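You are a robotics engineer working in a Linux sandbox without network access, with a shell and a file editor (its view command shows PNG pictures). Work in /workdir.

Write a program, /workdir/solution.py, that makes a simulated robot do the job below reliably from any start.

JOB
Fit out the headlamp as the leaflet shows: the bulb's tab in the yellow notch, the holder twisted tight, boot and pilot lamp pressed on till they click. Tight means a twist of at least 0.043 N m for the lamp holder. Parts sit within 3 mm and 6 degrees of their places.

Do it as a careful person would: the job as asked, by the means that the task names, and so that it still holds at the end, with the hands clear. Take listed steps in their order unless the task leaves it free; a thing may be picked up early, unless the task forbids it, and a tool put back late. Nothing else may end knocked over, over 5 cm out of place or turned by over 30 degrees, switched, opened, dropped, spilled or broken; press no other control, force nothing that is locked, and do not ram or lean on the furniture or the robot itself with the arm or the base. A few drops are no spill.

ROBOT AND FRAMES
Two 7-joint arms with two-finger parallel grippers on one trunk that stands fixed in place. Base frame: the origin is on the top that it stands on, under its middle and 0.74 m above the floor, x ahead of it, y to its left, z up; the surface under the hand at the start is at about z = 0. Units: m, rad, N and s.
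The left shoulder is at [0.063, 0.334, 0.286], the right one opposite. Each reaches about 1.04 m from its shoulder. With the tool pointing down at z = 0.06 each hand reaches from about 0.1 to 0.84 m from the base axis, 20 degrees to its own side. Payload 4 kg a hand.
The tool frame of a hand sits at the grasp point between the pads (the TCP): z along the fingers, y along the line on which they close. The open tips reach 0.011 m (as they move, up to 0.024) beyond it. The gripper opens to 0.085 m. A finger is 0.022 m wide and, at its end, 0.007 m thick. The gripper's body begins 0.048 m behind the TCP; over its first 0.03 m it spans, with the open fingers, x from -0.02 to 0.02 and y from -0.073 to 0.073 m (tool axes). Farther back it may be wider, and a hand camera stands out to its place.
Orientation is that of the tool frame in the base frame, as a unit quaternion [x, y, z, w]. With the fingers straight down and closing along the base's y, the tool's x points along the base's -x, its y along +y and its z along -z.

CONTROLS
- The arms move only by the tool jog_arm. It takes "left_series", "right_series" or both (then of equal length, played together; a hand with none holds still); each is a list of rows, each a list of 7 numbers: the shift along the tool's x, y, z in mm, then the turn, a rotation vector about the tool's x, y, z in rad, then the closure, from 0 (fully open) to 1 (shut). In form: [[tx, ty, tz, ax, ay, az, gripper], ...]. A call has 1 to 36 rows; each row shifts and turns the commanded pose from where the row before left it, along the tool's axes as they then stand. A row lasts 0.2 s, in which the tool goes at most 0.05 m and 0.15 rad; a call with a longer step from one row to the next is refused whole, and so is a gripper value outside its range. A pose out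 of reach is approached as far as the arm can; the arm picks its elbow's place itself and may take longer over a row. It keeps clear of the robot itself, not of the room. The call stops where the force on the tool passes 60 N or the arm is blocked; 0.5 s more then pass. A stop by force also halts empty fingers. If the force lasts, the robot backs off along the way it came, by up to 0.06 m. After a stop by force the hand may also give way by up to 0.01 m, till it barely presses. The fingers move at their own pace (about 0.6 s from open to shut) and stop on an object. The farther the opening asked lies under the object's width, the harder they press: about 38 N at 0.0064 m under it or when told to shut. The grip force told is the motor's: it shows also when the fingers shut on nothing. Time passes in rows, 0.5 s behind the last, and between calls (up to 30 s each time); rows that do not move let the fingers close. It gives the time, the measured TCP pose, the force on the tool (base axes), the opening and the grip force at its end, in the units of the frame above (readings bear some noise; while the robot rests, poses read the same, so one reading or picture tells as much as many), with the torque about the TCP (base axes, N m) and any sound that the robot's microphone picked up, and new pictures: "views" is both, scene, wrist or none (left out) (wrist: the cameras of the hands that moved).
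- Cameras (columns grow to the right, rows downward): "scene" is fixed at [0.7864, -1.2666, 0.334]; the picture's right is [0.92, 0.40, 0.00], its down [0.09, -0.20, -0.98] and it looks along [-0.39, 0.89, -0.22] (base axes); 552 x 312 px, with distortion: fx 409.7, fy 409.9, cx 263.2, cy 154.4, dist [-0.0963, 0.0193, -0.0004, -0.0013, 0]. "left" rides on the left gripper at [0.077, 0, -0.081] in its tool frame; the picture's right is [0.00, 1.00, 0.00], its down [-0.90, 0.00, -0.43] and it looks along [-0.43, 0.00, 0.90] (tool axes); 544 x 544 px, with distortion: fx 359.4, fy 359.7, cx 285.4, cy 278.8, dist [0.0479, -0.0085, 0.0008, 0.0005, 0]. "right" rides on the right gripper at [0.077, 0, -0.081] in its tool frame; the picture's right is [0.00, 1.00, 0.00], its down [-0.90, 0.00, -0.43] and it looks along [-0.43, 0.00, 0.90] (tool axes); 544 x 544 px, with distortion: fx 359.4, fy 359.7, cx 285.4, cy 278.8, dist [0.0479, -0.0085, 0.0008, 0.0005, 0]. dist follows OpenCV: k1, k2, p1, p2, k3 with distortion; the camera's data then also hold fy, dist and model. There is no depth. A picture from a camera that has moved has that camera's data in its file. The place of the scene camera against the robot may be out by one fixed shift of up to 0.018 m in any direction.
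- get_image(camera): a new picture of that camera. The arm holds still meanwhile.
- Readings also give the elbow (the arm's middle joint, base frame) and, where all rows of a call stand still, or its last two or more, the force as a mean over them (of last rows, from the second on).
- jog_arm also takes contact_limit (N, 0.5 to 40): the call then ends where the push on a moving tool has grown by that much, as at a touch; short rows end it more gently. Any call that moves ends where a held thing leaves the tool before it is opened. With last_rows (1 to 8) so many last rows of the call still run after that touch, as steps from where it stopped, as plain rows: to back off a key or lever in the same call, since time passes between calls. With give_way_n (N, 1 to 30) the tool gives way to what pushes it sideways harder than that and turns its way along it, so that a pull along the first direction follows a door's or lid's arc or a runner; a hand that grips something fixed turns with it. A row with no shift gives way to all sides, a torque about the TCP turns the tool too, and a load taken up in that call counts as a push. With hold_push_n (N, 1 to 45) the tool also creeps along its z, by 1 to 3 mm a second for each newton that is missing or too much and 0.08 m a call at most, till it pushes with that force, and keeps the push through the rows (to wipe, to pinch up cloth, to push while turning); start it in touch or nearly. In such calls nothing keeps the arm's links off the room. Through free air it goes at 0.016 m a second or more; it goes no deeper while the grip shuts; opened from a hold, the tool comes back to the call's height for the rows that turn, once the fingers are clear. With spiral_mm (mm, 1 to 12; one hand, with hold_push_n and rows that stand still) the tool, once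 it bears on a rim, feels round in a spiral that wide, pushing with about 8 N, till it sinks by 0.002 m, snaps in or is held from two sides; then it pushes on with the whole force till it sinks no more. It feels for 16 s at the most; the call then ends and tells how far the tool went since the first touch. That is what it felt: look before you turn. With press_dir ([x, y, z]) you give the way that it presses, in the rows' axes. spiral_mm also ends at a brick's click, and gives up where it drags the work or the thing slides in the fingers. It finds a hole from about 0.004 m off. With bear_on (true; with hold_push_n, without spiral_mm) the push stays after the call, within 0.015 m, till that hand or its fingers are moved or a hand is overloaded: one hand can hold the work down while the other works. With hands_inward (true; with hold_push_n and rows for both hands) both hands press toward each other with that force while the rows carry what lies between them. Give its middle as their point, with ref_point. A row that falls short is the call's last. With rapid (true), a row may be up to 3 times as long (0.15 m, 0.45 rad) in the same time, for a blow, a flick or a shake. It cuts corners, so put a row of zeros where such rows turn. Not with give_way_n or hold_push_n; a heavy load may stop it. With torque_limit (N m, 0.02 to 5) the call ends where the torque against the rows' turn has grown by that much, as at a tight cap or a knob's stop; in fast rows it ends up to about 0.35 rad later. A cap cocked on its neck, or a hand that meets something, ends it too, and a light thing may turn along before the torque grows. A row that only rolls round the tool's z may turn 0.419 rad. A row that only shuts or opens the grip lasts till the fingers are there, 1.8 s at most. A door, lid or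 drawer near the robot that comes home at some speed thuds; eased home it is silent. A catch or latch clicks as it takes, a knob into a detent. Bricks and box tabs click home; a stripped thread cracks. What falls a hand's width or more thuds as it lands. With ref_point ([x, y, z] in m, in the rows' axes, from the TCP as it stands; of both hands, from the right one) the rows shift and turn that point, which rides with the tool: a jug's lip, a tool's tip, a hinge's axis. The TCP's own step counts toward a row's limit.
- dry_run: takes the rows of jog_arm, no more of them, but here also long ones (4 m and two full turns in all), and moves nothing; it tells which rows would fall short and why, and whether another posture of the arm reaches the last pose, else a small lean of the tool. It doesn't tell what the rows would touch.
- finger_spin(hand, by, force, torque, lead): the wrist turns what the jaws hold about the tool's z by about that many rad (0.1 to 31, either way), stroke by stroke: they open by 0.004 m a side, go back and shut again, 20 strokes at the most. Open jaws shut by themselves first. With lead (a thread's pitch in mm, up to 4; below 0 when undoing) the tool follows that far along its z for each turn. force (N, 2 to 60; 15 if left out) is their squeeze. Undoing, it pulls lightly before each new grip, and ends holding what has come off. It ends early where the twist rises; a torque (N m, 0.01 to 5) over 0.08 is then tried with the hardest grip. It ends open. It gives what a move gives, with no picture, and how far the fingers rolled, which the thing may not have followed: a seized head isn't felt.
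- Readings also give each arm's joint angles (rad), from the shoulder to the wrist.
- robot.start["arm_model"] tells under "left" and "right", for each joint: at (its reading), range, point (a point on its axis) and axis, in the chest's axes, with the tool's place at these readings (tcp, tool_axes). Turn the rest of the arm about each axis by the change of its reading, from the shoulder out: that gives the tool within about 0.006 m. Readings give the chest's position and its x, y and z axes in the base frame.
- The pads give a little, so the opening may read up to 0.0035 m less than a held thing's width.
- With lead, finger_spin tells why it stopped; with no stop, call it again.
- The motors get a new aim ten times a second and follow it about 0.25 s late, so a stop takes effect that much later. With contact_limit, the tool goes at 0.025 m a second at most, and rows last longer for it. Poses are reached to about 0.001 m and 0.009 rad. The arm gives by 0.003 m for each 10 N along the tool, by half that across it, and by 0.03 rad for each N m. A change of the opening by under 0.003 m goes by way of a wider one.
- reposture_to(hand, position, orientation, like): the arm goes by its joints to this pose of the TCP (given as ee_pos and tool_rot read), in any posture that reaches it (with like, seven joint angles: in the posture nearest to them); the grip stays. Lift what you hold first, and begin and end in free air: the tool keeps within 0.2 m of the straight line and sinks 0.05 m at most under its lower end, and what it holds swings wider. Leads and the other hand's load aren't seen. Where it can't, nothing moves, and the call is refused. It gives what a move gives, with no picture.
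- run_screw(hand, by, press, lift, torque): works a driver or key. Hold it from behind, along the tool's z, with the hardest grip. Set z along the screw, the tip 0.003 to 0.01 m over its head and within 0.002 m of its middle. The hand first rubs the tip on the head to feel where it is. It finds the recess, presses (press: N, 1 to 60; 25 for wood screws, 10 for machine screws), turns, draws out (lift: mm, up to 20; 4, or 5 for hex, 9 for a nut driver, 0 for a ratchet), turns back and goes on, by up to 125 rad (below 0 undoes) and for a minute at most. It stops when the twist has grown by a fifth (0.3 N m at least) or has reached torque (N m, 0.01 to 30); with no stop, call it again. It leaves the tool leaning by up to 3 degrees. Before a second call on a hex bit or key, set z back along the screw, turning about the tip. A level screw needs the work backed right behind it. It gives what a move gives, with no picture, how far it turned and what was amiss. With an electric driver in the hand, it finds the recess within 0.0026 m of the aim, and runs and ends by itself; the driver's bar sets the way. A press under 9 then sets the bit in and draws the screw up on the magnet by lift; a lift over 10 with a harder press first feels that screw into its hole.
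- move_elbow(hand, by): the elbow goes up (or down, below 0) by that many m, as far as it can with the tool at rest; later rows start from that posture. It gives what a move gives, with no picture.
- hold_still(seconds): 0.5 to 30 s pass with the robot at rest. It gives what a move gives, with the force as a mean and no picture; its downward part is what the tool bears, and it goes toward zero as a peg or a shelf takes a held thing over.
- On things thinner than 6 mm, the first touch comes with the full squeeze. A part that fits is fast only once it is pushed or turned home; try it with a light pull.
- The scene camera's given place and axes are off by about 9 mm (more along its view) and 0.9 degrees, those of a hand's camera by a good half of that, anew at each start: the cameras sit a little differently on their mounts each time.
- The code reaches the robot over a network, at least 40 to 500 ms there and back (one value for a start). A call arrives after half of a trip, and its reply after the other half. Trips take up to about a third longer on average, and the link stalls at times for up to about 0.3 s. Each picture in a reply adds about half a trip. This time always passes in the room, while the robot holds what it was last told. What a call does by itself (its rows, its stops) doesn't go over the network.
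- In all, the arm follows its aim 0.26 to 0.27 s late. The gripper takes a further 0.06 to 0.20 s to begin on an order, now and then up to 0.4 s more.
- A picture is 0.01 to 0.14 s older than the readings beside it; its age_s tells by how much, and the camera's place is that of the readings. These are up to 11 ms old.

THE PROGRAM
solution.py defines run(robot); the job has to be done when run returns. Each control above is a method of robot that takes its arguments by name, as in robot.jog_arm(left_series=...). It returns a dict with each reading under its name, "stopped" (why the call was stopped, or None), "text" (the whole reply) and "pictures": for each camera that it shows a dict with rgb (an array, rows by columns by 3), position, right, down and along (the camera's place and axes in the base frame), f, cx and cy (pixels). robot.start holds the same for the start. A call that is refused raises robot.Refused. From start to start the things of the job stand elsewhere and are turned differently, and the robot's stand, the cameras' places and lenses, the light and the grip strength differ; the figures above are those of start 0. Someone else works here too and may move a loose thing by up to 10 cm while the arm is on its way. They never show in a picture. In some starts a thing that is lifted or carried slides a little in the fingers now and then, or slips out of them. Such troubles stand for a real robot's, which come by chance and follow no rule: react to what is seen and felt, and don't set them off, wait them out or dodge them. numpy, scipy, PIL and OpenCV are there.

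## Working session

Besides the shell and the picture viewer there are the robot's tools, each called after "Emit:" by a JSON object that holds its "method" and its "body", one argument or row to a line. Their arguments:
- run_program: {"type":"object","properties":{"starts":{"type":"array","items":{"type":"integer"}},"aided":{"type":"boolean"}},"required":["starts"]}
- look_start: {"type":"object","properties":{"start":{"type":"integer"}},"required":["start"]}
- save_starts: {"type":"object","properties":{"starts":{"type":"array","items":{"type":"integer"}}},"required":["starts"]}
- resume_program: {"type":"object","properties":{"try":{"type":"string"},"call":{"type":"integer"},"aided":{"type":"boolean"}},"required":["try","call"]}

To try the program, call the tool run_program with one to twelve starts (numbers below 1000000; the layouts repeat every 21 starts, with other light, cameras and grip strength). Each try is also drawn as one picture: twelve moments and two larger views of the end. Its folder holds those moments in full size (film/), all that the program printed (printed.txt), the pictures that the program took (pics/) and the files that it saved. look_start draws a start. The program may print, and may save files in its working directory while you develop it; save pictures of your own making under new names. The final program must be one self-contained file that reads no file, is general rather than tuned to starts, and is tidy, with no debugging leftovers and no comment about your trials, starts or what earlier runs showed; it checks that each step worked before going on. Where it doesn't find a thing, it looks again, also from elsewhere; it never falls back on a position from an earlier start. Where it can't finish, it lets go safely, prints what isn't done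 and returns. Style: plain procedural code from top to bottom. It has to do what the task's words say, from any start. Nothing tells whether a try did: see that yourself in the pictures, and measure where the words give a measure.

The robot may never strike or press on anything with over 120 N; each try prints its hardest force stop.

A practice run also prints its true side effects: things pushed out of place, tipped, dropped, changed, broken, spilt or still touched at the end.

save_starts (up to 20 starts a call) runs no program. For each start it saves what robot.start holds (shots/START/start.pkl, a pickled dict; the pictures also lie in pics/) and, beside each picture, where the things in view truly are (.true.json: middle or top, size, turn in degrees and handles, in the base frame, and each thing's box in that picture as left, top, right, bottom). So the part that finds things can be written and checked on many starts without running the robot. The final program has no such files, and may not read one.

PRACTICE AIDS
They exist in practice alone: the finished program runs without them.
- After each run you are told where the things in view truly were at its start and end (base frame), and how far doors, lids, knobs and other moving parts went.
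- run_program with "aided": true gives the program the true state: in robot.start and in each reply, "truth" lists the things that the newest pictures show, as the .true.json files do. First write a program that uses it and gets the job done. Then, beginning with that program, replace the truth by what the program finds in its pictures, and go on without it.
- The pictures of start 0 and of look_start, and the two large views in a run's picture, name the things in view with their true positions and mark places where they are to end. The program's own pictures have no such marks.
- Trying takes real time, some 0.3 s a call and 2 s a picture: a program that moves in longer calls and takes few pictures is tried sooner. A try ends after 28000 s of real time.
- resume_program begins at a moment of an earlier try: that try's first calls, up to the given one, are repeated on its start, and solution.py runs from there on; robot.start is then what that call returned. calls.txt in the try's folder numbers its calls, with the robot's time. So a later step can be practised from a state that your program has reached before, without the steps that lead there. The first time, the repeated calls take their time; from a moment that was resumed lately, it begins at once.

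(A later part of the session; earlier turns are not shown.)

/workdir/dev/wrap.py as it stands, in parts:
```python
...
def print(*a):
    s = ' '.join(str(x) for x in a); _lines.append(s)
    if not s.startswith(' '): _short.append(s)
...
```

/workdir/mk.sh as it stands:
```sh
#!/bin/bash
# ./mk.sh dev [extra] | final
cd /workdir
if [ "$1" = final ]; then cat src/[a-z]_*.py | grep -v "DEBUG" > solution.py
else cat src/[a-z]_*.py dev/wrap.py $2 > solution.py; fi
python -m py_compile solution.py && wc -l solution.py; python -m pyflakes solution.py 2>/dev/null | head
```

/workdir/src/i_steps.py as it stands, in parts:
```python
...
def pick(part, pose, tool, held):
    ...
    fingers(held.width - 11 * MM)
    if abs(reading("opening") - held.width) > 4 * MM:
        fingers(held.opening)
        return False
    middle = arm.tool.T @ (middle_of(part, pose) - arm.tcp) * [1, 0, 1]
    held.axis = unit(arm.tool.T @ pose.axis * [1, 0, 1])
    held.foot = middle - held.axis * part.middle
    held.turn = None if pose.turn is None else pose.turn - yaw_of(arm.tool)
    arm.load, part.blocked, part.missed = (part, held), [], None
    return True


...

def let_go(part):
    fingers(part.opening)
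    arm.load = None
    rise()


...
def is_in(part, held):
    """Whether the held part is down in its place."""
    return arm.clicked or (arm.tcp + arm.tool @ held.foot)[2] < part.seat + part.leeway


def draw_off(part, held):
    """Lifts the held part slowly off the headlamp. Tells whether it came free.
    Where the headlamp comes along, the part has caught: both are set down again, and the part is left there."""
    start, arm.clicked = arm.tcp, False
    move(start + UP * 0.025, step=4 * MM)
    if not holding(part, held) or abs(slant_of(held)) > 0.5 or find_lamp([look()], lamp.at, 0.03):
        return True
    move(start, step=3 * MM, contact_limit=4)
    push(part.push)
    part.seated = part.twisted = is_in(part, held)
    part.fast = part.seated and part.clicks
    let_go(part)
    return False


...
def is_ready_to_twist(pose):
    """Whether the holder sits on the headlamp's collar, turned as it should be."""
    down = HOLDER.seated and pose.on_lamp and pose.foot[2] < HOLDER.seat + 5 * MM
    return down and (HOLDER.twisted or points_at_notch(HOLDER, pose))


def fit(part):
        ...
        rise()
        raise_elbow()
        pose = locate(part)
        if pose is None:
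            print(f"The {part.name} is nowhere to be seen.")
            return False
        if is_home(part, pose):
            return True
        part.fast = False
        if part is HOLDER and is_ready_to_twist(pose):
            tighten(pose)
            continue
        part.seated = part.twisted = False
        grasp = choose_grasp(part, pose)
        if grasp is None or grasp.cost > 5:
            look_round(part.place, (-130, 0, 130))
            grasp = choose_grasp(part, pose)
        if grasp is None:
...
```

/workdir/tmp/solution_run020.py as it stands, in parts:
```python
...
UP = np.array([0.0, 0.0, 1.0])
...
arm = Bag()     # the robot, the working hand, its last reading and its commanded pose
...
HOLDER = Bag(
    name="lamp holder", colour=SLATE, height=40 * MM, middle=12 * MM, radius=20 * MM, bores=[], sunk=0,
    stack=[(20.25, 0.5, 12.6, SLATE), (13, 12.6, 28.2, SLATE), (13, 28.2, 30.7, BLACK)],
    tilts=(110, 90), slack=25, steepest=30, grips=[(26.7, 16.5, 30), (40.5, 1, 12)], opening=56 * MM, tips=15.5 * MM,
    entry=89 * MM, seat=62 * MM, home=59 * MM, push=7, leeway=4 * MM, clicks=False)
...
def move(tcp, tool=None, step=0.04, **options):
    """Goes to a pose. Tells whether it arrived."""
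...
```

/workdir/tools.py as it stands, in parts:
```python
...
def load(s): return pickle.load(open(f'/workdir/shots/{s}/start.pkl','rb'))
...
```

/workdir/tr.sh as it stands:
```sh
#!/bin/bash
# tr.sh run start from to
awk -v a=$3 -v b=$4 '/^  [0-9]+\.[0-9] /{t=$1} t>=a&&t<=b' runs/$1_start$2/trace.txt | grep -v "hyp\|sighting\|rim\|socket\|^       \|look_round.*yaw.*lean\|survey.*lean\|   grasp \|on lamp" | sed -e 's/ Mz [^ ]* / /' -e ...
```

Emit:
{"method": "run_program", "body": {
  "starts": [222,233,228],
  "aided": true
}}

```text
start 222: the program ran to its end; ended at 725 s after 523 calls; force stops 0; side effects: none; picture: runs/025_start222/film.png
truly, at the start (base frame, m): headlamp middle [0.478, -0.503, 0.036], turned -49.0 degrees; headlamp bulb middle [0.385, -0.387, 0.026], turned -134.0 degrees; lamp holder middle [0.621, -0.643, 0.02], turned 36.0 degrees; dust boot middle [0.422, -0.639, 0.015], turned -155.0 degrees; pilot lamp middle [0.621, -0.475, 0.019], turned 137.0 degrees; lamp block middle [0.311, -0.382, 0.02], turned -45.0 degrees; leaflet middle [0.627, -0.254, 0.133], turned -37.0 degrees
truly, at the end (base frame, m): headlamp middle [0.601, -0.602, 0.033], turned -47.0 degrees; lamp holder middle [0.601, -0.602, 0.076], turned -46.0 degrees; dust boot middle [0.601, -0.602, 0.067], turned -133.0 degrees; pilot lamp middle [0.635, -0.638, 0.061], turned 134.0 degrees; green lamp lead middle [0.774, -0.824, 0.004]; green holder plug middle [0.881, -0.717, 0.01], turned -45.0 degrees; leaflet middle [0.627, -0.254, 0.133], turned -37.0 degrees; lamp block middle [0.311, -0.382, 0.02], turned -45.0 degrees

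t248 lamp h lamp [ 476. -502.   61.] tilt 0 q2.3
t292 lamp h lamp [ 477. -502.   59.] tilt 0 q2.3
The lamp holder is fitted.
t299 dust b at [ 422. -639.   -0.] tilt 0 q2.2
SCEN click not heard
t323 dust b lamp [ 476. -503.   54.] tilt 1 q1.9
t341 draw_off dust boot False; lamp ([0.476, -0.501, 0.061], -49.0, 0)
t346 dust b lamp [ 478. -501.   55.] tilt 1 q2.0
The dust boot is fitted.
t351 pilot  at [ 621. -475.   -0.] tilt 0 q2.7
SCEN click not heard
t377 pilot  lamp [ 510. -539.   45.] tilt 0 q2.5
t392 draw_off pilot lamp False; lamp ([0.489, -0.506, 0.051], -52.0, 15)
t398 pilot  lamp [ 518. -543.   46.] tilt 1 q2.2
t414 draw_off pilot lamp False; lamp ([0.496, -0.51, 0.051], -54.0, 15)
t419 pilot  lamp [ 525. -546.   50.] tilt 0 q1.5
t436 draw_off pilot lamp False; lamp ([0.503, -0.515, 0.051], -53.0, 14)
t441 pilot  lamp [ 531. -550.   52.] tilt 0 q1.4
t457 draw_off pilot lamp False; lamp ([0.51, -0.52, 0.051], -52.0, 15)
t462 pilot  lamp [ 536. -555.   49.] tilt 1 q1.9
t480 draw_off pilot lamp False; lamp ([0.512, -0.523, 0.05], -51.0, 14)
t486 pilot  lamp [ 539. -559.   45.] tilt 1 q2.6
t503 draw_off pilot lamp False; lamp ([0.516, -0.528, 0.052], -48.0, 16)
t508 pilot  lamp [ 550. -565.   45.] tilt 1 q2.7
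t525 draw_off pilot lamp False; lamp ([0.524, -0.534, 0.05], -46.0, 14)
t530 pilot  lamp [ 560. -571.   44.] tilt 1 q2.6
t547 draw_off pilot lamp False; lamp ([0.533, -0.539, 0.05], -46.0, 13)
t552 pilot  lamp [ 569. -576.   44.] tilt 1 q2.6
t568 draw_off pilot lamp False; lamp ([0.543, -0.548, 0.051], -46.0, 15)
t573 pilot  lamp [ 581. -587.   44.] tilt 1 q2.7
t590 draw_off pilot lamp False; lamp ([0.556, -0.557, 0.05], -47.0, 14)
t595 pilot  lamp [ 594. -600.   45.] tilt 1 q1.5
t611 draw_off pilot lamp False; lamp ([0.569, -0.569, 0.048], -47.0, 12)
t616 pilot  lamp [ 601. -606.   45.] tilt 0 q1.8
t634 draw_off pilot lamp False; lamp ([0.577, -0.576, 0.049], -47.0, 13)
t640 pilot  lamp [ 608. -611.   43.] tilt 0 q2.0
t655 draw_off pilot lamp False; lamp ([0.582, -0.581, 0.05], -47.0, 13)
t660 pilot  lamp [ 612. -616.   43.] tilt 1 q1.9
t675 draw_off pilot lamp False; lamp ([0.587, -0.585, 0.049], -47.0, 13)
t680 pilot  lamp [ 621. -620.   43.] tilt 1 q2.3
t697 draw_off pilot lamp False; lamp ([0.595, -0.589, 0.049], -47.0, 14)
t702 pilot  lamp [ 636. -637.   42.] tilt 0 q2.8
t718 draw_off pilot lamp False; lamp ([0.609, -0.606, 0.047], -48.0, 14)
t723 pilot  lamp [ 635. -639.   42.] tilt 1 q2.5
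The pilot lamp is fitted. 
t 724.7 cpu 38 pics 173

start 233: the program ran to its end; ended at 784 s after 523 calls; force stops 0; side effects: none; picture: runs/025_start233/film.png
truly, at the start (base frame, m): headlamp middle [0.568, 0.4, 0.036], turned 48.0 degrees; headlamp bulb middle [0.394, 0.296, 0.026], turned -90.0 degrees; lamp holder middle [0.693, 0.463, 0.02], turned 16.0 degrees; dust boot middle [0.683, 0.645, 0.015], turned 101.0 degrees; leaflet middle [0.351, 0.547, 0.133], turned 45.0 degrees; lamp block middle [0.452, 0.241, 0.02], turned 45.0 degrees
truly, at the end (base frame, m): headlamp middle [0.699, 0.459, 0.035], turned 56.0 degrees; lamp holder middle [0.7, 0.46, 0.078], turned 66.0 degrees; dust boot middle [0.699, 0.46, 0.069], turned 89.0 degrees; pilot lamp middle [0.727, 0.502, 0.061], turned -145.0 degrees; green holder plug middle [0.787, 0.811, 0.01], turned 45.0 degrees; black holder plug middle [0.84, 0.864, 0.01], turned 45.0 degrees; green lamp lead middle [0.894, 0.704, 0.004]; black lamp lead middle [0.947, 0.757, 0.004]; leaflet middle [0.351, 0.547, 0.133], turned 45.0 degrees; green banded flat plug middle [1.0, 0.598, 0.008], turned 45.0 degrees; black banded flat plug middle [1.053, 0.651, 0.008], turned 45.0 degrees
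t26 bulb at [395. 296.  -0.] tilt 0 q2.1
t53 bulb lamp [568. 399.  33.] tilt 1 q2.0
The bulb is fitted.
t59 lamp h at [692. 462.  -1.] tilt 0 q2.0
SCEN askew False
t86 lamp h lamp [568. 400.  62.] tilt 1 q2.0
t102 draw_off lamp holder False; lamp ([0.568, 0.401, 0.061], 49.0, 0)
t108 lamp h lamp [568. 401.  62.] tilt 0 q2.0
t160 lamp h lamp [570. 402.  59.] tilt 1 q2.1
The lamp holder is fitted.
t166 dust b at [683. 644.  -0.] tilt 0 q2.0
SCEN click not heard
t194 dust b lamp [570. 402.  55.] tilt 2 q1.8
t210 draw_off dust boot False; lamp ([0.57, 0.401, 0.061], 48.0, 0)
t216 dust b lamp [571. 401.  55.] tilt 2 q1.9
The dust boot is fitted.
t222 pilot  at [302. 268.  -1.] tilt 0 q2.7
SCEN click not heard
t248 pilot  lamp [604. 439.  45.] tilt 0 q2.4
t264 draw_off pilot lamp False; lamp ([0.583, 0.405, 0.051], 53.0, 15)
t269 pilot  lamp [613. 441.  50.] tilt 1 q1.2
t285 draw_off pilot lamp False; lamp ([0.592, 0.409, 0.051], 56.0, 15)
t302 pilot  lamp [623. 446.  54.] tilt 0 q1.0
t319 draw_off pilot lamp False; lamp ([0.601, 0.414, 0.051], 55.0, 15)
t336 pilot  lamp [633. 450.  54.] tilt 0 q0.9
t354 draw_off pilot lamp False; lamp ([0.611, 0.417, 0.051], 55.0, 16)
t372 pilot  lamp [644. 455.  54.] tilt 0 q1.0
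t389 draw_off pilot lamp False; lamp ([0.622, 0.423, 0.051], 56.0, 15)
t406 pilot  lamp [655. 460.  53.] tilt 0 q0.9
t423 draw_off pilot lamp False; lamp ([0.634, 0.427, 0.051], 55.0, 15)
t440 pilot  lamp [667. 463.  54.] tilt 0 q1.0
t458 draw_off pilot lamp False; lamp ([0.645, 0.43, 0.051], 55.0, 15)
t475 pilot  lamp [678. 467.  51.] tilt 0 q1.1
t493 draw_off pilot lamp False; lamp ([0.655, 0.434, 0.051], 55.0, 15)
t510 pilot  lamp [686. 471.  54.] tilt 0 q1.0
t528 draw_off pilot lamp False; lamp ([0.662, 0.438, 0.05], 54.0, 14)
t546 pilot  lamp [693. 473.  54.] tilt 1 q1.1
t563 draw_off pilot lamp False; lamp ([0.671, 0.442, 0.051], 55.0, 15)
t568 pilot  lamp [707. 483.  53.] tilt 1 q1.2
t584 draw_off pilot lamp False; lamp ([0.687, 0.452, 0.05], 55.0, 13)
t590 pilot  lamp [718. 491.  53.] tilt 0 q0.9
t607 draw_off pilot lamp False; lamp ([0.7, 0.46, 0.051], 55.0, 15)
t782 pilot  None
The pilot lamp is nowhere to be seen.
Not done: pilot lamp. 
t 783.9 cpu 46 pics 196

start 228: the program ran to its end; ended at 711 s after 506 calls; force stops 0; side effects: none; picture: runs/025_start228/film.png
truly, at the start (base frame, m): headlamp middle [0.48, -0.501, 0.036], turned -40.0 degrees; headlamp bulb middle [0.298, -0.286, 0.026], turned 96.0 degrees; lamp holder middle [0.362, -0.631, 0.02], turned -73.0 degrees; dust boot middle [0.677, -0.668, 0.015], turned -88.0 degrees; pilot lamp middle [0.402, -0.354, 0.019], turned -116.0 degrees; lamp block middle [0.311, -0.382, 0.02], turned -45.0 degrees; leaflet middle [0.706, -0.374, 0.133], turned -53.0 degrees
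truly, at the end (base frame, m): headlamp middle [0.494, -0.501, 0.036], turned -48.0 degrees; headlamp bulb middle [0.494, -0.502, 0.059], turned -48.0 degrees; lamp holder middle [0.494, -0.501, 0.079], turned -47.0 degrees; dust boot middle [0.494, -0.501, 0.07], turned -84.0 degrees; pilot lamp middle [0.528, -0.538, 0.064], turned -124.0 degrees; green lamp lead middle [0.775, -0.824, 0.004]; green banded flat plug middle [0.669, -0.93, 0.008], turned -45.0 degrees; black lamp lead middle [0.828, -0.877, 0.004]; green holder plug middle [0.881, -0.717, 0.01], turned -45.0 degrees; black holder plug middle [0.934, -0.77, 0.01], turned -45.0 degrees; leaflet middle [0.706, -0.374, 0.133], turned -53.0 degrees
7
t51 bulb lamp [ 481. -501.   33.] tilt 2 q2.1
The bulb is fitted.
t56 lamp h at [ 362. -631.   -1.] tilt 0 q2.3
SCEN askew False
t85 lamp h lamp [ 480. -501.   62.] tilt 1 q2.3
t94 draw_off lamp holder True; lamp ([0.479, -0.5, 0.036], -40.0, 0)
SCEN caught
t112 lamp h lamp [ 479. -500.   61.] tilt 0 q2.3
t129 draw_off lamp holder False; lamp ([0.478, -0.5, 0.062], -39.0, 0)
t134 lamp h lamp [ 478. -500.   60.] tilt 1 q2.3
t180 lamp h lamp [ 479. -500.   58.] tilt 1 q2.3
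The lamp holder is fitted.
t186 dust b at [ 677. -668.   -2.] tilt 0 q2.0
t213 draw_off dust boot True; lamp ([0.478, -0.498, 0.036], -40.0, 0)
t228 draw_off dust boot True; lamp ([0.477, -0.498, 0.036], -39.0, 0)
t244 draw_off dust boot True; lamp ([0.477, -0.498, 0.036], -39.0, 0)
t264 dust b at [ 585. -617.   -1.] tilt 0 q2.1
t289 draw_off dust boot True; lamp ([0.478, -0.498, 0.036], -39.0, 0)
t306 draw_off dust boot True; lamp ([0.478, -0.498, 0.036], -39.0, 0)
t321 draw_off dust boot True; lamp ([0.477, -0.498, 0.036], -39.0, 0)
t339 dust b at [ 586. -617.   -1.] tilt 0 q2.1
t364 dust b lamp [ 477. -499.   54.] tilt 1 q2.0
The dust boot is fitted.
t370 pilot  at [ 402. -355.   -1.] tilt 0 q2.6
SCEN click not heard
t396 pilot  lamp [ 516. -530.   45.] tilt 1 q2.4
t405 SLIP
t405 draw_off pilot lamp True; lamp ([0.477, -0.498, 0.036], -39.0, 0)
t406 SLIP
t412 pilot  lamp [ 523. -535.   44.] tilt 1 q2.4
t429 draw_off pilot lamp False; lamp ([0.495, -0.503, 0.054], -46.0, 10)
t505 short in travel<look_round<search_near
t506 short in travel<look_round<search_near
t507 short in travel<look_round<search_near
t508 short in travel<look_round<search_near
t509 short in travel<look_round<search_lamp
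t510 short in travel<look_round<search_lamp
t511 short in travel<look_round<search_lamp
t512 short in travel<look_round<search_lamp
t513 short in travel<look_round<search_lamp
t514 short in travel<look_round<search_near
t515 short in travel<look_round<search_near
t517 short in travel<look_round<search_near
t518 short in travel<look_round<search_near
t521 short in travel<look_round<search_near
t522 short in travel<look_round<search_near
t523 short in travel<look_round<search_near
t524 short in travel<look_round<search_near
t557 pilot  at [ 304. -329.    9.] tilt 90 q1.2
grasp cost 27.3 w160 op34 lean -16->-16 [ 418. -342.    0.]
grasp cost 27.3 w160 op34 lean -16->-16 [ 418. -342.    0.]
pick failed
t709 pilot  None
The pilot lamp is nowhere to be seen.
Not done: pilot lamp. 
t 711.2 cpu 52 pics 198
```

```bash
cd /workdir && for s in 222 233 228; do ls -l --time-style=full-iso runs/025_start$s/{solution.py,trace.txt,film.png} | awk '{print $7,$9}' | cut -c1-8,19-; ls -l --time-style=full-iso runs/025_start$s/pics | awk 'NR==2||NR==100{print $7,$9}'; done; nproc; uptime; ./tr.sh 025 228 186 230 190 | head -50; ./tr.sh 025 228 340 362 190 | head -30
```

```text
00:00:00 runs/025_start222/film.png
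12:34:10 runs/025_start222/solution.py
14:27:20 runs/025_start222/trace.txt
00:00:00.000000000 000_left.json
00:00:00.000000000 146_right.json
00:00:00 runs/025_start233/film.png
12:34:11 runs/025_start233/solution.py
12:53:13 runs/025_start233/trace.txt
00:00:00.000000000 000_left.json
00:00:00.000000000 160_left.json
00:00:00 runs/025_start228/film.png
12:34:10 runs/025_start228/solution.py
14:28:00 runs/025_start228/trace.txt
00:00:00.000000000 000_left.json
00:00:00.000000000 160_right.json
2
 14:34:14 up  2:25,  0 users,  load average: 0.05, 0.03, 0.00
  189.1 travel<pick<fit 8  [ 674.9 -667.2  159.7] yaw -210 lean 8 F [-0.4, 0.0, -0.5] op 0.0683 
  191.1 pick<fit 3  [ 674.9 -666.7   72.1] yaw -210 lean 8 F [-0.5, -0.4, -0.6] op 0.0683 
  look 45 pick<fit TRUE [0.677, -0.668, 0.015] yaw -88.0 tilt 0 foot 0.0
      again [-0.04  0.24] 0.81 0.86
  193.7 pick<fit 4 {cl: 4} [ 674.9 -666.2   25.3] yaw -210 lean 8 F [0.0, 0.4, -0.3] op 0.0683 
  look 46 pick<fit TRUE [0.677, -0.668, 0.015] yaw -88.0 tilt 0 foot 0.0
      again [ 0.03 -0.  ] 0.97 0.67
  195.1 fingers<pick<fit 1  [ 674.8 -666.2   25. ] yaw -210 lean 8 F [0.6, 0.0, -0.2] op 0.0482 
  196.5 rise<travel<insert 4  [ 674.7 -667.3  159.6] yaw -210 lean 8 F [-0.4, 0.5, -1.7] op 0.0482 
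  199.3 travel<insert<insert 7  [ 478.  -498.9  160.5] yaw -210 lean 8 F [-0.1, 0.4, -0.3] op 0.0478 
  look 47 see_lamp<insert TRUE [0.479, -0.499, 0.159] yaw -86.0 tilt 3 foot 0.142
   lamp True [ 479.1 -499.9    0. ] -39.8
  look 48 check_hold<insert TRUE [0.479, -0.499, 0.159] yaw -86.0 tilt 3 foot 0.142
   held [-2.8 -0.1 38.5] slant -7.7 turn None
  200.7 line_up<insert<insert 1  [ 477.7 -499.2  140.9] yaw -210 lean 8 F [0.1, 0.1, -0.8] op 0.0478 
  look 49 check_hold<line_up TRUE [0.478, -0.5, 0.139] yaw -86.0 tilt 2 foot 0.123
   held [-2.8 -0.1 38.6] slant -7.8 turn None
   lamp True [ 479.4 -499.6    0. ] -39.8
  203.1 insert<insert<fit 3 {cl: 6} [ 476.7 -498.1  105.7] yaw -210 lean 8 F [-0.2, -0.5, -0.7] op 0.0478 
  205.5 push<insert<insert 9 {hp: 12} [ 478.3 -498.9   76.8] yaw -210 lean 8 F [-0.5, -0.9, 11.4] op 0.0478 
  207.9 push<insert<insert 9 {hp: 18} [ 478.4 -498.9   76.6] yaw -210 lean 8 F [-2.2, 0.6, 18.7] op 0.0478 
  210.3 push<insert<insert 9 {hp: 26} [ 478.6 -498.9   76.4] yaw -210 lean 8 F [-4.8, 2.5, 26.4] op 0.0478 
  213.1 draw_off<insert<insert 7  [ 476.7 -497.9   89. ] yaw -210 lean 8 F [-0.5, -0.6, -0.9] op 0.0478 
   miss [ -1.9   1.  -12.4]
  look 50 draw_off<insert TRUE [0.477, -0.498, 0.088] yaw -86.0 tilt 2 foot 0.071
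   lamp True [ 477.9 -498.2    0. ] -39.7
t213 draw_off dust boot True; lamp ([0.478, -0.498, 0.036], -40.0, 0)
  214.2 rise<travel<insert 2  [ 475.3 -497.4  159.9] yaw -210 lean 8 F [0.2, -0.2, -0.5] op 0.0478 
  215.0 travel<insert<insert 1  [ 476.  -497.   160.2] yaw -210 lean 8 F [1.0, 0.6, -0.2] op 0.0478 
  look 51 see_lamp<insert TRUE [0.477, -0.497, 0.159] yaw -86.0 tilt 2 foot 0.142
   lamp True [ 477.6 -498.3    0. ] -39.6
  look 52 check_hold<insert TRUE [0.477, -0.497, 0.159] yaw -86.0 tilt 2 foot 0.142
   held [-2.6 -0.2 38.4] slant -7.6 turn None
  216.4 line_up<insert<insert 1  [ 475.5 -497.7  140.8] yaw -210 lean 8 F [0.5, 0.6, 0.0] op 0.0478 
  look 53 check_hold<line_up TRUE [0.476, -0.498, 0.139] yaw -86.0 tilt 2 foot 0.123
   held [-2.7 -0.1 38.5] slant -7.6 turn None
   lamp True [ 478.1 -498.4    0. ] -39.6
  218.9 insert<insert<fit 3 {cl: 6} [ 475.5 -497.4  105.6] yaw -210 lean 8 F [-0.7, 0.9, -0.4] op 0.0478 
  221.3 push<insert<insert 9 {hp: 12} [ 476.6 -498.    76.6] yaw -210 lean 8 F [-0.9, 1.6, 11.7] op 0.0478 
  223.7 push<insert<insert 9 {hp: 18} [ 476.7 -498.    76.5] yaw -210 lean 8 F [-1.4, 2.2, 16.8] op 0.0478 
  226.1 push<insert<insert 9 {hp: 26} [ 476.8 -498.    76.4] yaw -210 lean 8 F [-5.3, 3.4, 26.8] op 0.0478 
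  228.1 draw_off<insert<insert 7  [ 475.6 -498.    88.2] yaw -210 lean 8 F [0.2, -0.4, -0.9] op 0.0478 
   miss [ -1.2   0.  -13.2]
  look 54 draw_off<insert TRUE [0.476, -0.498, 0.086] yaw -86.0 tilt 2 foot 0.07
   lamp True [ 477.6 -498.4    0. ] -39.7
t228 draw_off dust boot True; lamp ([0.477, -0.498, 0.036], -39.0, 0)
  230.0 rise<travel<insert 2  [ 476.  -497.5  159.2] yaw -210 lean 8 F [-0.6, -0.4, -0.6] op 0.0478 
  341.9 travel<pick<fit 7  [ 585.9 -616.4  160. ] yaw -210 lean -0 F [0.5, 0.0, -0.2] op 0.0683 
  343.1 pick<fit 3  [ 586.7 -617.5   70.7] yaw -210 lean -0 F [0.2, -0.2, 0.9] op 0.0683 
  look 81 pick<fit TRUE [0.586, -0.617, 0.015] yaw -85.0 tilt 0 foot 0.0
      again [-0.01 -0.18] 0.9 0.9
  345.7 pick<fit 4 {cl: 4} [ 585.7 -616.7   25.4] yaw -210 lean -0 F [0.2, 0.2, 0.5] op 0.0683 
  look 82 pick<fit TRUE [0.586, -0.617, 0.015] yaw -85.0 tilt 0 foot 0.0
      again [-0.39  0.37] 1.11 0.84
  347.1 fingers<pick<fit 1  [ 585.8 -616.8   25.8] yaw -210 lean -0 F [0.5, -0.3, 0.4] op 0.048 
  348.4 rise<travel<insert 4  [ 586.4 -615.9  160.2] yaw -210 lean -0 F [-0.5, 0.8, -1.2] op 0.048 
  350.1 travel<insert<insert 5  [ 477.4 -497.9  160.8] yaw -200 lean -0 F [-0.4, -0.2, 0.6] op 0.048 
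  look 83 see_lamp<insert TRUE [0.477, -0.498, 0.15] yaw -75.0 tilt 0 foot 0.135
   lamp True [ 477.6 -498.5    0. ] -39.2
  look 84 check_hold<insert TRUE [0.478, -0.498, 0.15] yaw -75.0 tilt 0 foot 0.135
   held [ 0.8 -0.1 25.6] slant 0.6 turn None
  351.5 line_up<insert<insert 1  [ 477.  -498.8  129.2] yaw -200 lean -1 F [-0.3, 0.8, 0.4] op 0.048 
  look 85 check_hold<line_up TRUE [0.477, -0.499, 0.119] yaw -75.0 tilt 1 foot 0.103
   held [ 1.  -0.  25.4] slant 0.6 turn None
   lamp True [ 477.7 -498.5    0. ] -39.3
  354.1 insert<insert<fit 4 {cl: 6} [ 477.2 -497.8   92.2] yaw -200 lean -1 F [1.0, -0.5, -0.2] op 0.048 
  356.4 push<insert<insert 9 {hp: 12} [ 477.2 -498.4   80.7] yaw -200 lean -0 F [-1.1, 1.0, 10.7] op 0.048 ['heard: snap']
  357.9 fingers<let_go<let_go 1  [ 477.1 -498.4   80.5] yaw -200 lean -0 F [0.4, -0.5, -0.2] op 0.0678 
  358.9 rise<let_go<let_go 2  [ 476.  -498.9  155.4] yaw -200 lean -1 F [0.4, 0.9, -0.6] op 0.0677 
   miss [-1.1 -0.5 -4.6]
  look 86 look_round<search_lamp TRUE [0.477, -0.498, 0.07] yaw -75.0 tilt 0 foot 0.055
```

```bash
cd /workdir && python - <<'E'
p='src/i_steps.py'; s=open(p).read()
def rep(a,b):
    global s
    assert s.count(a)==1,(a,s.count(a)); s=s.replace(a,b)
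rep('''    start, arm.clicked = arm.tcp, False
    move(start + UP''','''    start = arm.tcp
    move(start + UP''')
rep('''    part.seated = part.twisted = is_in(part, held)
    part.fast = part.seated and part.clicks
    let_go(part)
''','''    let_go(part)
    part.seated, part.twisted, part.fast = True, True, part.clicks
''')
rep('''        part.fast = False
        if part is HOLDER and is_ready''','''        if part is HOLDER and is_ready''')
rep('''arm.load, part.blocked, part.missed = (part, held), [], None''','''arm.load, part.blocked, part.missed, part.fast = (part, held), [], None, False''')
rep('''"""Whether the holder sits on the headlamp's collar, turned as it should be."""''','''"""Whether the holder sits on the headlamp's collar, turned as it should be or with its thread already caught."""''')
open(p,'w').write(s)
E
./mk.sh final; grep -c DEBUG solution.py; grep -n '.\{121,\}' solution.py; diff tmp/solution_run020.py solution.py; cp solution.py tmp/solution_run026.py; md5sum solution.py
```

```text
1470 solution.py
0
1242c1242
<     arm.load, part.blocked, part.missed = (part, held), [], None
---
>     arm.load, part.blocked, part.missed, part.fast = (part, held), [], None, False
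1319a1320,1338
> def is_in(part, held):
>     """Whether the held part is down in its place."""
>     return arm.clicked or (arm.tcp + arm.tool @ held.foot)[2] < part.seat + part.leeway
> 
> 
> def draw_off(part, held):
>     """Lifts the held part slowly off the headlamp. Tells whether it came free.
>     Where the headlamp comes along, the part has caught: both are set down again, and the part is left there."""
>     start = arm.tcp
>     move(start + UP * 0.025, step=4 * MM)
>     if not holding(part, held) or abs(slant_of(held)) > 0.5 or find_lamp([look()], lamp.at, 0.03):
>         return True
>     move(start, step=3 * MM, contact_limit=4)
>     push(part.push)
>     let_go(part)
>     part.seated, part.twisted, part.fast = True, True, part.clicks
>     return False
> 
> 
1322,1324d1340
<     def is_in():
<         return arm.clicked or (arm.tcp + arm.tool @ held.foot)[2] < part.seat + part.leeway
< 
1342c1358
<         if not is_in() and holding(part, held):
---
>         if not is_in(part, held) and holding(part, held):
1344c1360
<             if attempt and not is_in():
---
>             if attempt and not is_in(part, held):
1347c1363
<             if part.clicks and is_in() and not arm.clicked:
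---
>             if part.clicks and is_in(part, held) and not arm.clicked:
1349c1365
<         if holding(part, held) and (arm.clicked if part.clicks else is_in()):
---
>         if holding(part, held) and (arm.clicked if part.clicks else is_in(part, held)):
1352a1369,1370
>         if not draw_off(part, held):
>             return
1389c1407
<     """Whether the holder sits on the headlamp's collar, turned as it should be."""
---
>     """Whether the holder sits on the headlamp's collar, turned as it should be or with its thread already caught."""
1405d1422
<         part.fast = False
1417c1434
<         if pick(part, pose, grasp.tool, grasp.held):
---
>         if pick(part, pose, grasp.tool, grasp.held) and (not pose.on_lamp or draw_off(part, grasp.held)):
a21ce81a8bcde8aa84c7814bcda3472f  solution.py
```

Emit:
{"method": "run_program", "body": {
  "starts": [234]
}}

```text
start 234: the program ran to its end; ended at 388 s after 235 calls; force stops 0; side effects: none; picture: runs/026_start234/film.png
truly, at the start (base frame, m): headlamp middle [0.471, -0.496, 0.036], turned -47.0 degrees; headlamp bulb middle [0.238, -0.35, 0.013], turned 122.0 degrees; lamp holder middle [0.474, -0.723, 0.02], turned -5.0 degrees; dust boot middle [0.695, -0.539, 0.015], turned -86.0 degrees; pilot lamp middle [0.346, -0.631, 0.019], turned -24.0 degrees; leaflet middle [0.578, -0.246, 0.133], turned -49.0 degrees
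truly, at the end (base frame, m): headlamp middle [0.471, -0.495, 0.036], turned -47.0 degrees; lamp holder middle [0.471, -0.495, 0.079], turned -47.0 degrees; dust boot middle [0.471, -0.495, 0.07], turned -76.0 degrees; pilot lamp middle [0.505, -0.532, 0.064], turned 6.0 degrees; lamp block middle [0.295, -0.351, 0.02], turned -66.0 degrees; leaflet middle [0.578, -0.246, 0.133], turned -49.0 degrees
The bulb is fitted.
The lamp holder is fitted.
The dust boot is fitted.
The pilot lamp is fitted.
```

```bash
cd /workdir; python - <<'E'
import glob,json
for s in (3,24,45,213):
    for f in glob.glob(f'/workdir/shots/{s}/pics/*.true.json'):
        d=json.load(open(f)); d=d if isinstance(d,list) else d.get('things',d)
        for t in d:
            if isinstance(t,dict) and t.get('name')=='lamp block': print(s,t.get('centre'),t.get('yaw'))
E
grep -l . runs/*_start{3,24,45}/log.pkl 2>/dev/null | head -3; python - <<'E'
import glob,pickle
for f in sorted(glob.glob('/workdir/runs/*_start3/log.pkl')+glob.glob('/workdir/runs/*_start24/log.pkl')+glob.glob('/workdir/runs/*_start45/log.pkl'))[-3:]:
    try:
        L=pickle.load(open(f,'rb')); b=[(t['centre'],t['yaw']) for e in L for t in (e.get('truth') or []) if t['name']=='lamp block']; print(f,b[0],b[-1])
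    except Exception as e: print(f,e)
E
```

```text
3 [0.295, -0.351, 0.02] -66.0
3 [0.295, -0.351, 0.02] -66.0
3 [0.295, -0.351, 0.02] -66.0
24 [0.295, -0.351, 0.02] -66.0
24 [0.295, -0.351, 0.02] -66.0
24 [0.295, -0.351, 0.02] -66.0
45 [0.295, -0.351, 0.02] -66.0
45 [0.295, -0.351, 0.02] -66.0
45 [0.295, -0.351, 0.02] -66.0
213 [0.295, -0.351, 0.02] -66.0
213 [0.295, -0.351, 0.02] -66.0
213 [0.295, -0.351, 0.02] -66.0
runs/011_start3/log.pkl
runs/012_start3/log.pkl
runs/013_start3/log.pkl
/workdir/runs/011_start3/log.pkl ([0.295, -0.351, 0.02], -66.0) ([0.295, -0.351, 0.02], -66.0)
/workdir/runs/012_start3/log.pkl ([0.295, -0.351, 0.02], -66.0) ([0.295, -0.351, 0.02], -66.0)
/workdir/runs/013_start3/log.pkl ([0.295, -0.351, 0.02], -66.0) ([0.295, -0.351, 0.02], -66.0)
```

Emit:
{"method": "run_program", "body": {
  "starts": [235,236,237,238,239,240,241,242,243]
}}

```text
start 235: the program ran to its end; ended at 241 s after 166 calls; force stops 0; side effects: none; picture: runs/027_start235/film.png
truly, at the start (base frame, m): headlamp middle [0.474, -0.502, 0.036], turned -45.0 degrees; headlamp bulb middle [0.398, -0.384, 0.026], turned -173.0 degrees; lamp holder middle [0.505, -0.71, 0.02], turned -147.0 degrees; dust boot middle [0.727, -0.603, 0.015], turned 146.0 degrees; pilot lamp middle [0.365, -0.281, 0.019], turned 118.0 degrees; leaflet middle [0.619, -0.258, 0.133], turned -26.0 degrees; grey work t-shirt middle [0.081, -0.172, 0.044]; lamp block middle [0.311, -0.382, 0.02], turned -45.0 degrees
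truly, at the end (base frame, m): headlamp middle [0.476, -0.502, 0.036], turned -45.0 degrees; lamp holder middle [0.476, -0.502, 0.079], turned -48.0 degrees; dust boot middle [0.476, -0.502, 0.07], turned 96.0 degrees; pilot lamp middle [0.511, -0.538, 0.064], turned 98.0 degrees; lamp block middle [0.311, -0.382, 0.02], turned -45.0 degrees; leaflet middle [0.619, -0.258, 0.133], turned -26.0 degrees; grey work t-shirt middle [0.081, -0.172, 0.044]
The bulb is fitted.
The lamp holder is fitted.
The dust boot is fitted.
The pilot lamp is fitted.

start 236: the program ran to its end; ended at 207 s after 142 calls; force stops 0; side effects: none; picture: runs/027_start236/film.png
truly, at the start (base frame, m): headlamp middle [0.479, -0.503, 0.036], turned -44.0 degrees; headlamp bulb middle [0.38, -0.627, 0.026], turned 50.0 degrees; lamp holder middle [0.539, -0.666, 0.02], turned -162.0 degrees; dust boot middle [0.452, -0.706, 0.015], turned -151.0 degrees; pilot lamp middle [0.295, -0.276, 0.019], turned -12.0 degrees; lamp block middle [0.311, -0.382, 0.02], turned -45.0 degrees; leaflet middle [0.574, -0.277, 0.133], turned -45.0 degrees
truly, at the end (base frame, m): headlamp middle [0.48, -0.503, 0.036], turned -44.0 degrees; lamp holder middle [0.48, -0.503, 0.079], turned -45.0 degrees; dust boot middle [0.48, -0.503, 0.07], turned -130.0 degrees; pilot lamp middle [0.516, -0.538, 0.064], turned -41.0 degrees; leaflet middle [0.574, -0.277, 0.133], turned -45.0 degrees; lamp block middle [0.311, -0.382, 0.02], turned -45.0 degrees
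The bulb is fitted.
The lamp holder is fitted.
The dust boot is fitted.
The pilot lamp is fitted.

start 237: the program ran to its end; ended at 293 s after 203 calls; force stops 0; side effects: none; picture: runs/027_start237/film.png
truly, at the start (base frame, m): headlamp middle [0.473, -0.51, 0.036], turned -46.0 degrees; headlamp bulb middle [0.417, -0.335, 0.026], turned 105.0 degrees; lamp holder middle [0.568, -0.629, 0.02], turned 177.0 degrees; dust boot middle [0.367, -0.617, 0.015], turned -148.0 degrees; pilot lamp middle [0.447, -0.688, 0.019], turned -18.0 degrees; leaflet middle [0.586, -0.229, 0.133], turned -31.0 degrees; lamp block middle [0.311, -0.382, 0.02], turned -45.0 degrees
truly, at the end (base frame, m): headlamp middle [0.473, -0.509, 0.036], turned -47.0 degrees; lamp holder middle [0.473, -0.509, 0.079], turned -48.0 degrees; dust boot middle [0.473, -0.509, 0.07], turned -128.0 degrees; pilot lamp middle [0.508, -0.546, 0.064], turned -9.0 degrees; lamp block middle [0.311, -0.382, 0.02], turned -45.0 degrees; leaflet middle [0.586, -0.229, 0.133], turned -31.0 degrees
The bulb is fitted.
The lamp holder is fitted.
The dust boot is fitted.
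The pilot lamp is fitted.

start 238: the program ran to its end; ended at 228 s after 131 calls; force stops 0; side effects: none; picture: runs/027_start238/film.png
truly, at the start (base frame, m): headlamp middle [0.474, -0.502, 0.036], turned -45.0 degrees; headlamp bulb middle [0.2, -0.454, 0.026], turned -135.0 degrees; lamp holder middle [0.651, -0.558, 0.02], turned 72.0 degrees; dust boot middle [0.715, -0.609, 0.015], turned -58.0 degrees; pilot lamp middle [0.331, -0.314, 0.019], turned -148.0 degrees; lamp block middle [0.311, -0.382, 0.02], turned -45.0 degrees; leaflet middle [0.667, -0.297, 0.133], turned -46.0 degrees
truly, at the end (base frame, m): headlamp middle [0.473, -0.502, 0.036], turned -45.0 degrees; lamp holder middle [0.473, -0.502, 0.079], turned -46.0 degrees; dust boot middle [0.473, -0.502, 0.07], turned -107.0 degrees; pilot lamp middle [0.508, -0.537, 0.064], turned -167.0 degrees; lamp block middle [0.311, -0.382, 0.02], turned -45.0 degrees; leaflet middle [0.667, -0.297, 0.133], turned -46.0 degrees
The bulb is fitted.
The lamp holder is fitted.
The dust boot is fitted.
The pilot lamp is fitted.

start 239: the program ran to its end; ended at 195 s after 147 calls; force stops 0; side effects: none; picture: runs/027_start239/film.png
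truly, at the start (base frame, m): headlamp middle [0.476, -0.504, 0.036], turned -42.0 degrees; headlamp bulb middle [0.253, -0.354, 0.033], turned 61.0 degrees; lamp holder middle [0.315, -0.509, 0.02], turned -130.0 degrees; dust boot middle [0.566, -0.683, 0.015], turned -11.0 degrees; pilot lamp middle [0.377, -0.282, 0.019], turned 39.0 degrees; leaflet middle [0.665, -0.304, 0.133], turned -61.0 degrees; lamp block middle [0.241, -0.414, 0.02], turned -73.0 degrees
truly, at the end (base frame, m): headlamp middle [0.477, -0.505, 0.036], turned -42.0 degrees; lamp holder middle [0.477, -0.505, 0.079], turned -42.0 degrees; dust boot middle [0.477, -0.505, 0.07], turned -1.0 degrees; pilot lamp middle [0.514, -0.538, 0.064], turned 9.0 degrees; leaflet middle [0.665, -0.304, 0.133], turned -61.0 degrees; lamp block middle [0.24, -0.414, 0.02], turned -71.0 degrees
The bulb is fitted.
The lamp holder is fitted.
The dust boot is fitted.
The pilot lamp is fitted.

start 240: the program ran to its end; ended at 179 s after 133 calls; force stops 0; side effects: none; picture: runs/027_start240/film.png
truly, at the start (base frame, m): headlamp middle [0.471, -0.501, 0.036], turned -45.0 degrees; headlamp bulb middle [0.369, -0.309, 0.026], turned 15.0 degrees; lamp holder middle [0.429, -0.691, 0.02], turned -26.0 degrees; dust boot middle [0.544, -0.672, 0.015], turned 127.0 degrees; pilot lamp middle [0.319, -0.538, 0.019], turned -67.0 degrees; leaflet middle [0.693, -0.386, 0.133], turned -57.0 degrees; lamp block middle [0.311, -0.382, 0.02], turned -45.0 degrees
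truly, at the end (base frame, m): headlamp middle [0.471, -0.501, 0.036], turned -45.0 degrees; headlamp bulb middle [0.47, -0.502, 0.059], turned -47.0 degrees; lamp holder middle [0.471, -0.501, 0.079], turned -46.0 degrees; dust boot middle [0.471, -0.501, 0.07], turned 147.0 degrees; pilot lamp middle [0.506, -0.536, 0.064], turned -36.0 degrees; lamp block middle [0.311, -0.382, 0.02], turned -45.0 degrees; leaflet middle [0.693, -0.386, 0.133], turned -57.0 degrees
The bulb is fitted.
The lamp holder is fitted.
The dust boot is fitted.
The pilot lamp is fitted.

start 241: the program ran to its end; ended at 248 s after 188 calls; force stops 0; side effects: none; picture: runs/027_start241/film.png
truly, at the start (base frame, m): headlamp middle [0.462, -0.501, 0.036], turned -46.0 degrees; headlamp bulb middle [0.374, -0.216, 0.026], turned -43.0 degrees; lamp holder middle [0.288, -0.515, 0.02], turned -123.0 degrees; dust boot middle [0.361, -0.623, 0.015], turned 98.0 degrees; pilot lamp middle [0.567, -0.696, 0.019], turned 149.0 degrees; lamp block middle [0.311, -0.382, 0.02], turned -45.0 degrees; leaflet middle [0.656, -0.323, 0.133], turned -66.0 degrees
truly, at the end (base frame, m): headlamp middle [0.46, -0.501, 0.036], turned -47.0 degrees; headlamp bulb middle [0.458, -0.502, 0.059], turned -46.0 degrees; lamp holder middle [0.46, -0.501, 0.079], turned -46.0 degrees; dust boot middle [0.46, -0.501, 0.07], turned 119.0 degrees; pilot lamp middle [0.494, -0.537, 0.064], turned 164.0 degrees; lamp block middle [0.311, -0.382, 0.02], turned -45.0 degrees; leaflet middle [0.656, -0.323, 0.133], turned -66.0 degrees
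The bulb is fitted.
The lamp holder is fitted.
The dust boot is fitted.
The pilot lamp is fitted.

start 242: the program ran to its end; ended at 211 s after 139 calls; force stops 0; side effects: none; picture: runs/027_start242/film.png
truly, at the start (base frame, m): headlamp middle [0.474, -0.496, 0.036], turned -50.0 degrees; headlamp bulb middle [0.346, -0.613, 0.026], turned 64.0 degrees; lamp holder middle [0.587, -0.624, 0.02], turned 22.0 degrees; dust boot middle [0.701, -0.602, 0.015], turned 167.0 degrees; pilot lamp middle [0.261, -0.312, 0.019], turned 152.0 degrees; leaflet middle [0.581, -0.223, 0.133], turned -49.0 degrees; lamp block middle [0.311, -0.382, 0.02], turned -45.0 degrees; grey work t-shirt middle [0.081, -0.172, 0.044]
truly, at the end (base frame, m): headlamp middle [0.474, -0.496, 0.036], turned -51.0 degrees; lamp holder middle [0.474, -0.496, 0.079], turned -49.0 degrees; dust boot middle [0.474, -0.496, 0.07], turned 147.0 degrees; pilot lamp middle [0.506, -0.535, 0.064], turned 133.0 degrees; leaflet middle [0.581, -0.223, 0.133], turned -49.0 degrees; lamp block middle [0.311, -0.382, 0.02], turned -45.0 degrees; grey work t-shirt middle [0.081, -0.172, 0.044]
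The bulb is fitted.
The lamp holder is fitted.
The dust boot is fitted.
The pilot lamp is fitted.

start 243: the program ran to its end; ended at 248 s after 176 calls; force stops 0; side effects: none; picture: runs/027_start243/film.png
truly, at the start (base frame, m): headlamp middle [0.478, -0.503, 0.036], turned -49.0 degrees; headlamp bulb middle [0.385, -0.387, 0.026], turned -134.0 degrees; lamp holder middle [0.621, -0.643, 0.02], turned 36.0 degrees; dust boot middle [0.422, -0.639, 0.015], turned -155.0 degrees; pilot lamp middle [0.621, -0.475, 0.019], turned 137.0 degrees; lamp block middle [0.311, -0.382, 0.02], turned -45.0 degrees; leaflet middle [0.627, -0.254, 0.133], turned -37.0 degrees
truly, at the end (base frame, m): headlamp middle [0.479, -0.503, 0.036], turned -50.0 degrees; lamp holder middle [0.479, -0.503, 0.079], turned -48.0 degrees; dust boot middle [0.479, -0.503, 0.07], turned -138.0 degrees; pilot lamp middle [0.512, -0.541, 0.064], turned 117.0 degrees; lamp block middle [0.311, -0.382, 0.02], turned -45.0 degrees; leaflet middle [0.627, -0.254, 0.133], turned -37.0 degrees
The bulb is fitted.
The lamp holder is fitted.
The dust boot is fitted.
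The pilot lamp is fitted.
```

```bash
cd /workdir && md5sum solution.py && cat > dev/t_last.py <<'E'
import cv2,glob,json,numpy as np
R={234:'026',**{s:'027' for s in range(235,244)}}
def pics(s):
    f=sorted(glob.glob(f'/workdir/runs/{R[s]}_start{s}/pics/*_right.png'))[1:]
    ts=[l.split()[1] for l in open(f'/workdir/runs/{R[s]}_start{s}/calls.txt') if 'get_image' in l]
    return f,ts
def sheet(ss,name,size=150,cols=13):
    rows=[]
    for s in ss:
        f,ts=pics(s); ims=[]
        for k in range(6,len(f)):
            im=cv2.resize(cv2.imread(f[k])[60:480,72:492],(size,size),interpolation=cv2.INTER_AREA)
            cv2.putText(im,f'{s if k==6 else ""} {k} t{float(ts[k]):.0f}',(1,11),0,0.4,(0,255,255),1); ims.append(im)
        while len(ims)%cols: ims.append(0*ims[0])
        rows+=[np.hstack(ims[i:i+cols]) for i in range(0,len(ims),cols)]
    cv2.imwrite(name,np.vstack(rows))
for s in R: f,ts=pics(s); print(s,len(f),len(ts))
sheet([234,235],'/workdir/tmp/a.png'); sheet([237,241],'/workdir/tmp/b.png'); sheet([243,236,239],'/workdir/tmp/c.png'); sheet([238,240,242],'/workdir/tmp/d.png')
E
python dev/t_last.py
```

```text
a21ce81a8bcde8aa84c7814bcda3472f  solution.py
234 87 87
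235 63 63
236 53 53
237 79 79
238 49 49
239 56 56
240 49 49
241 69 69
242 51 51
243 67 67
```

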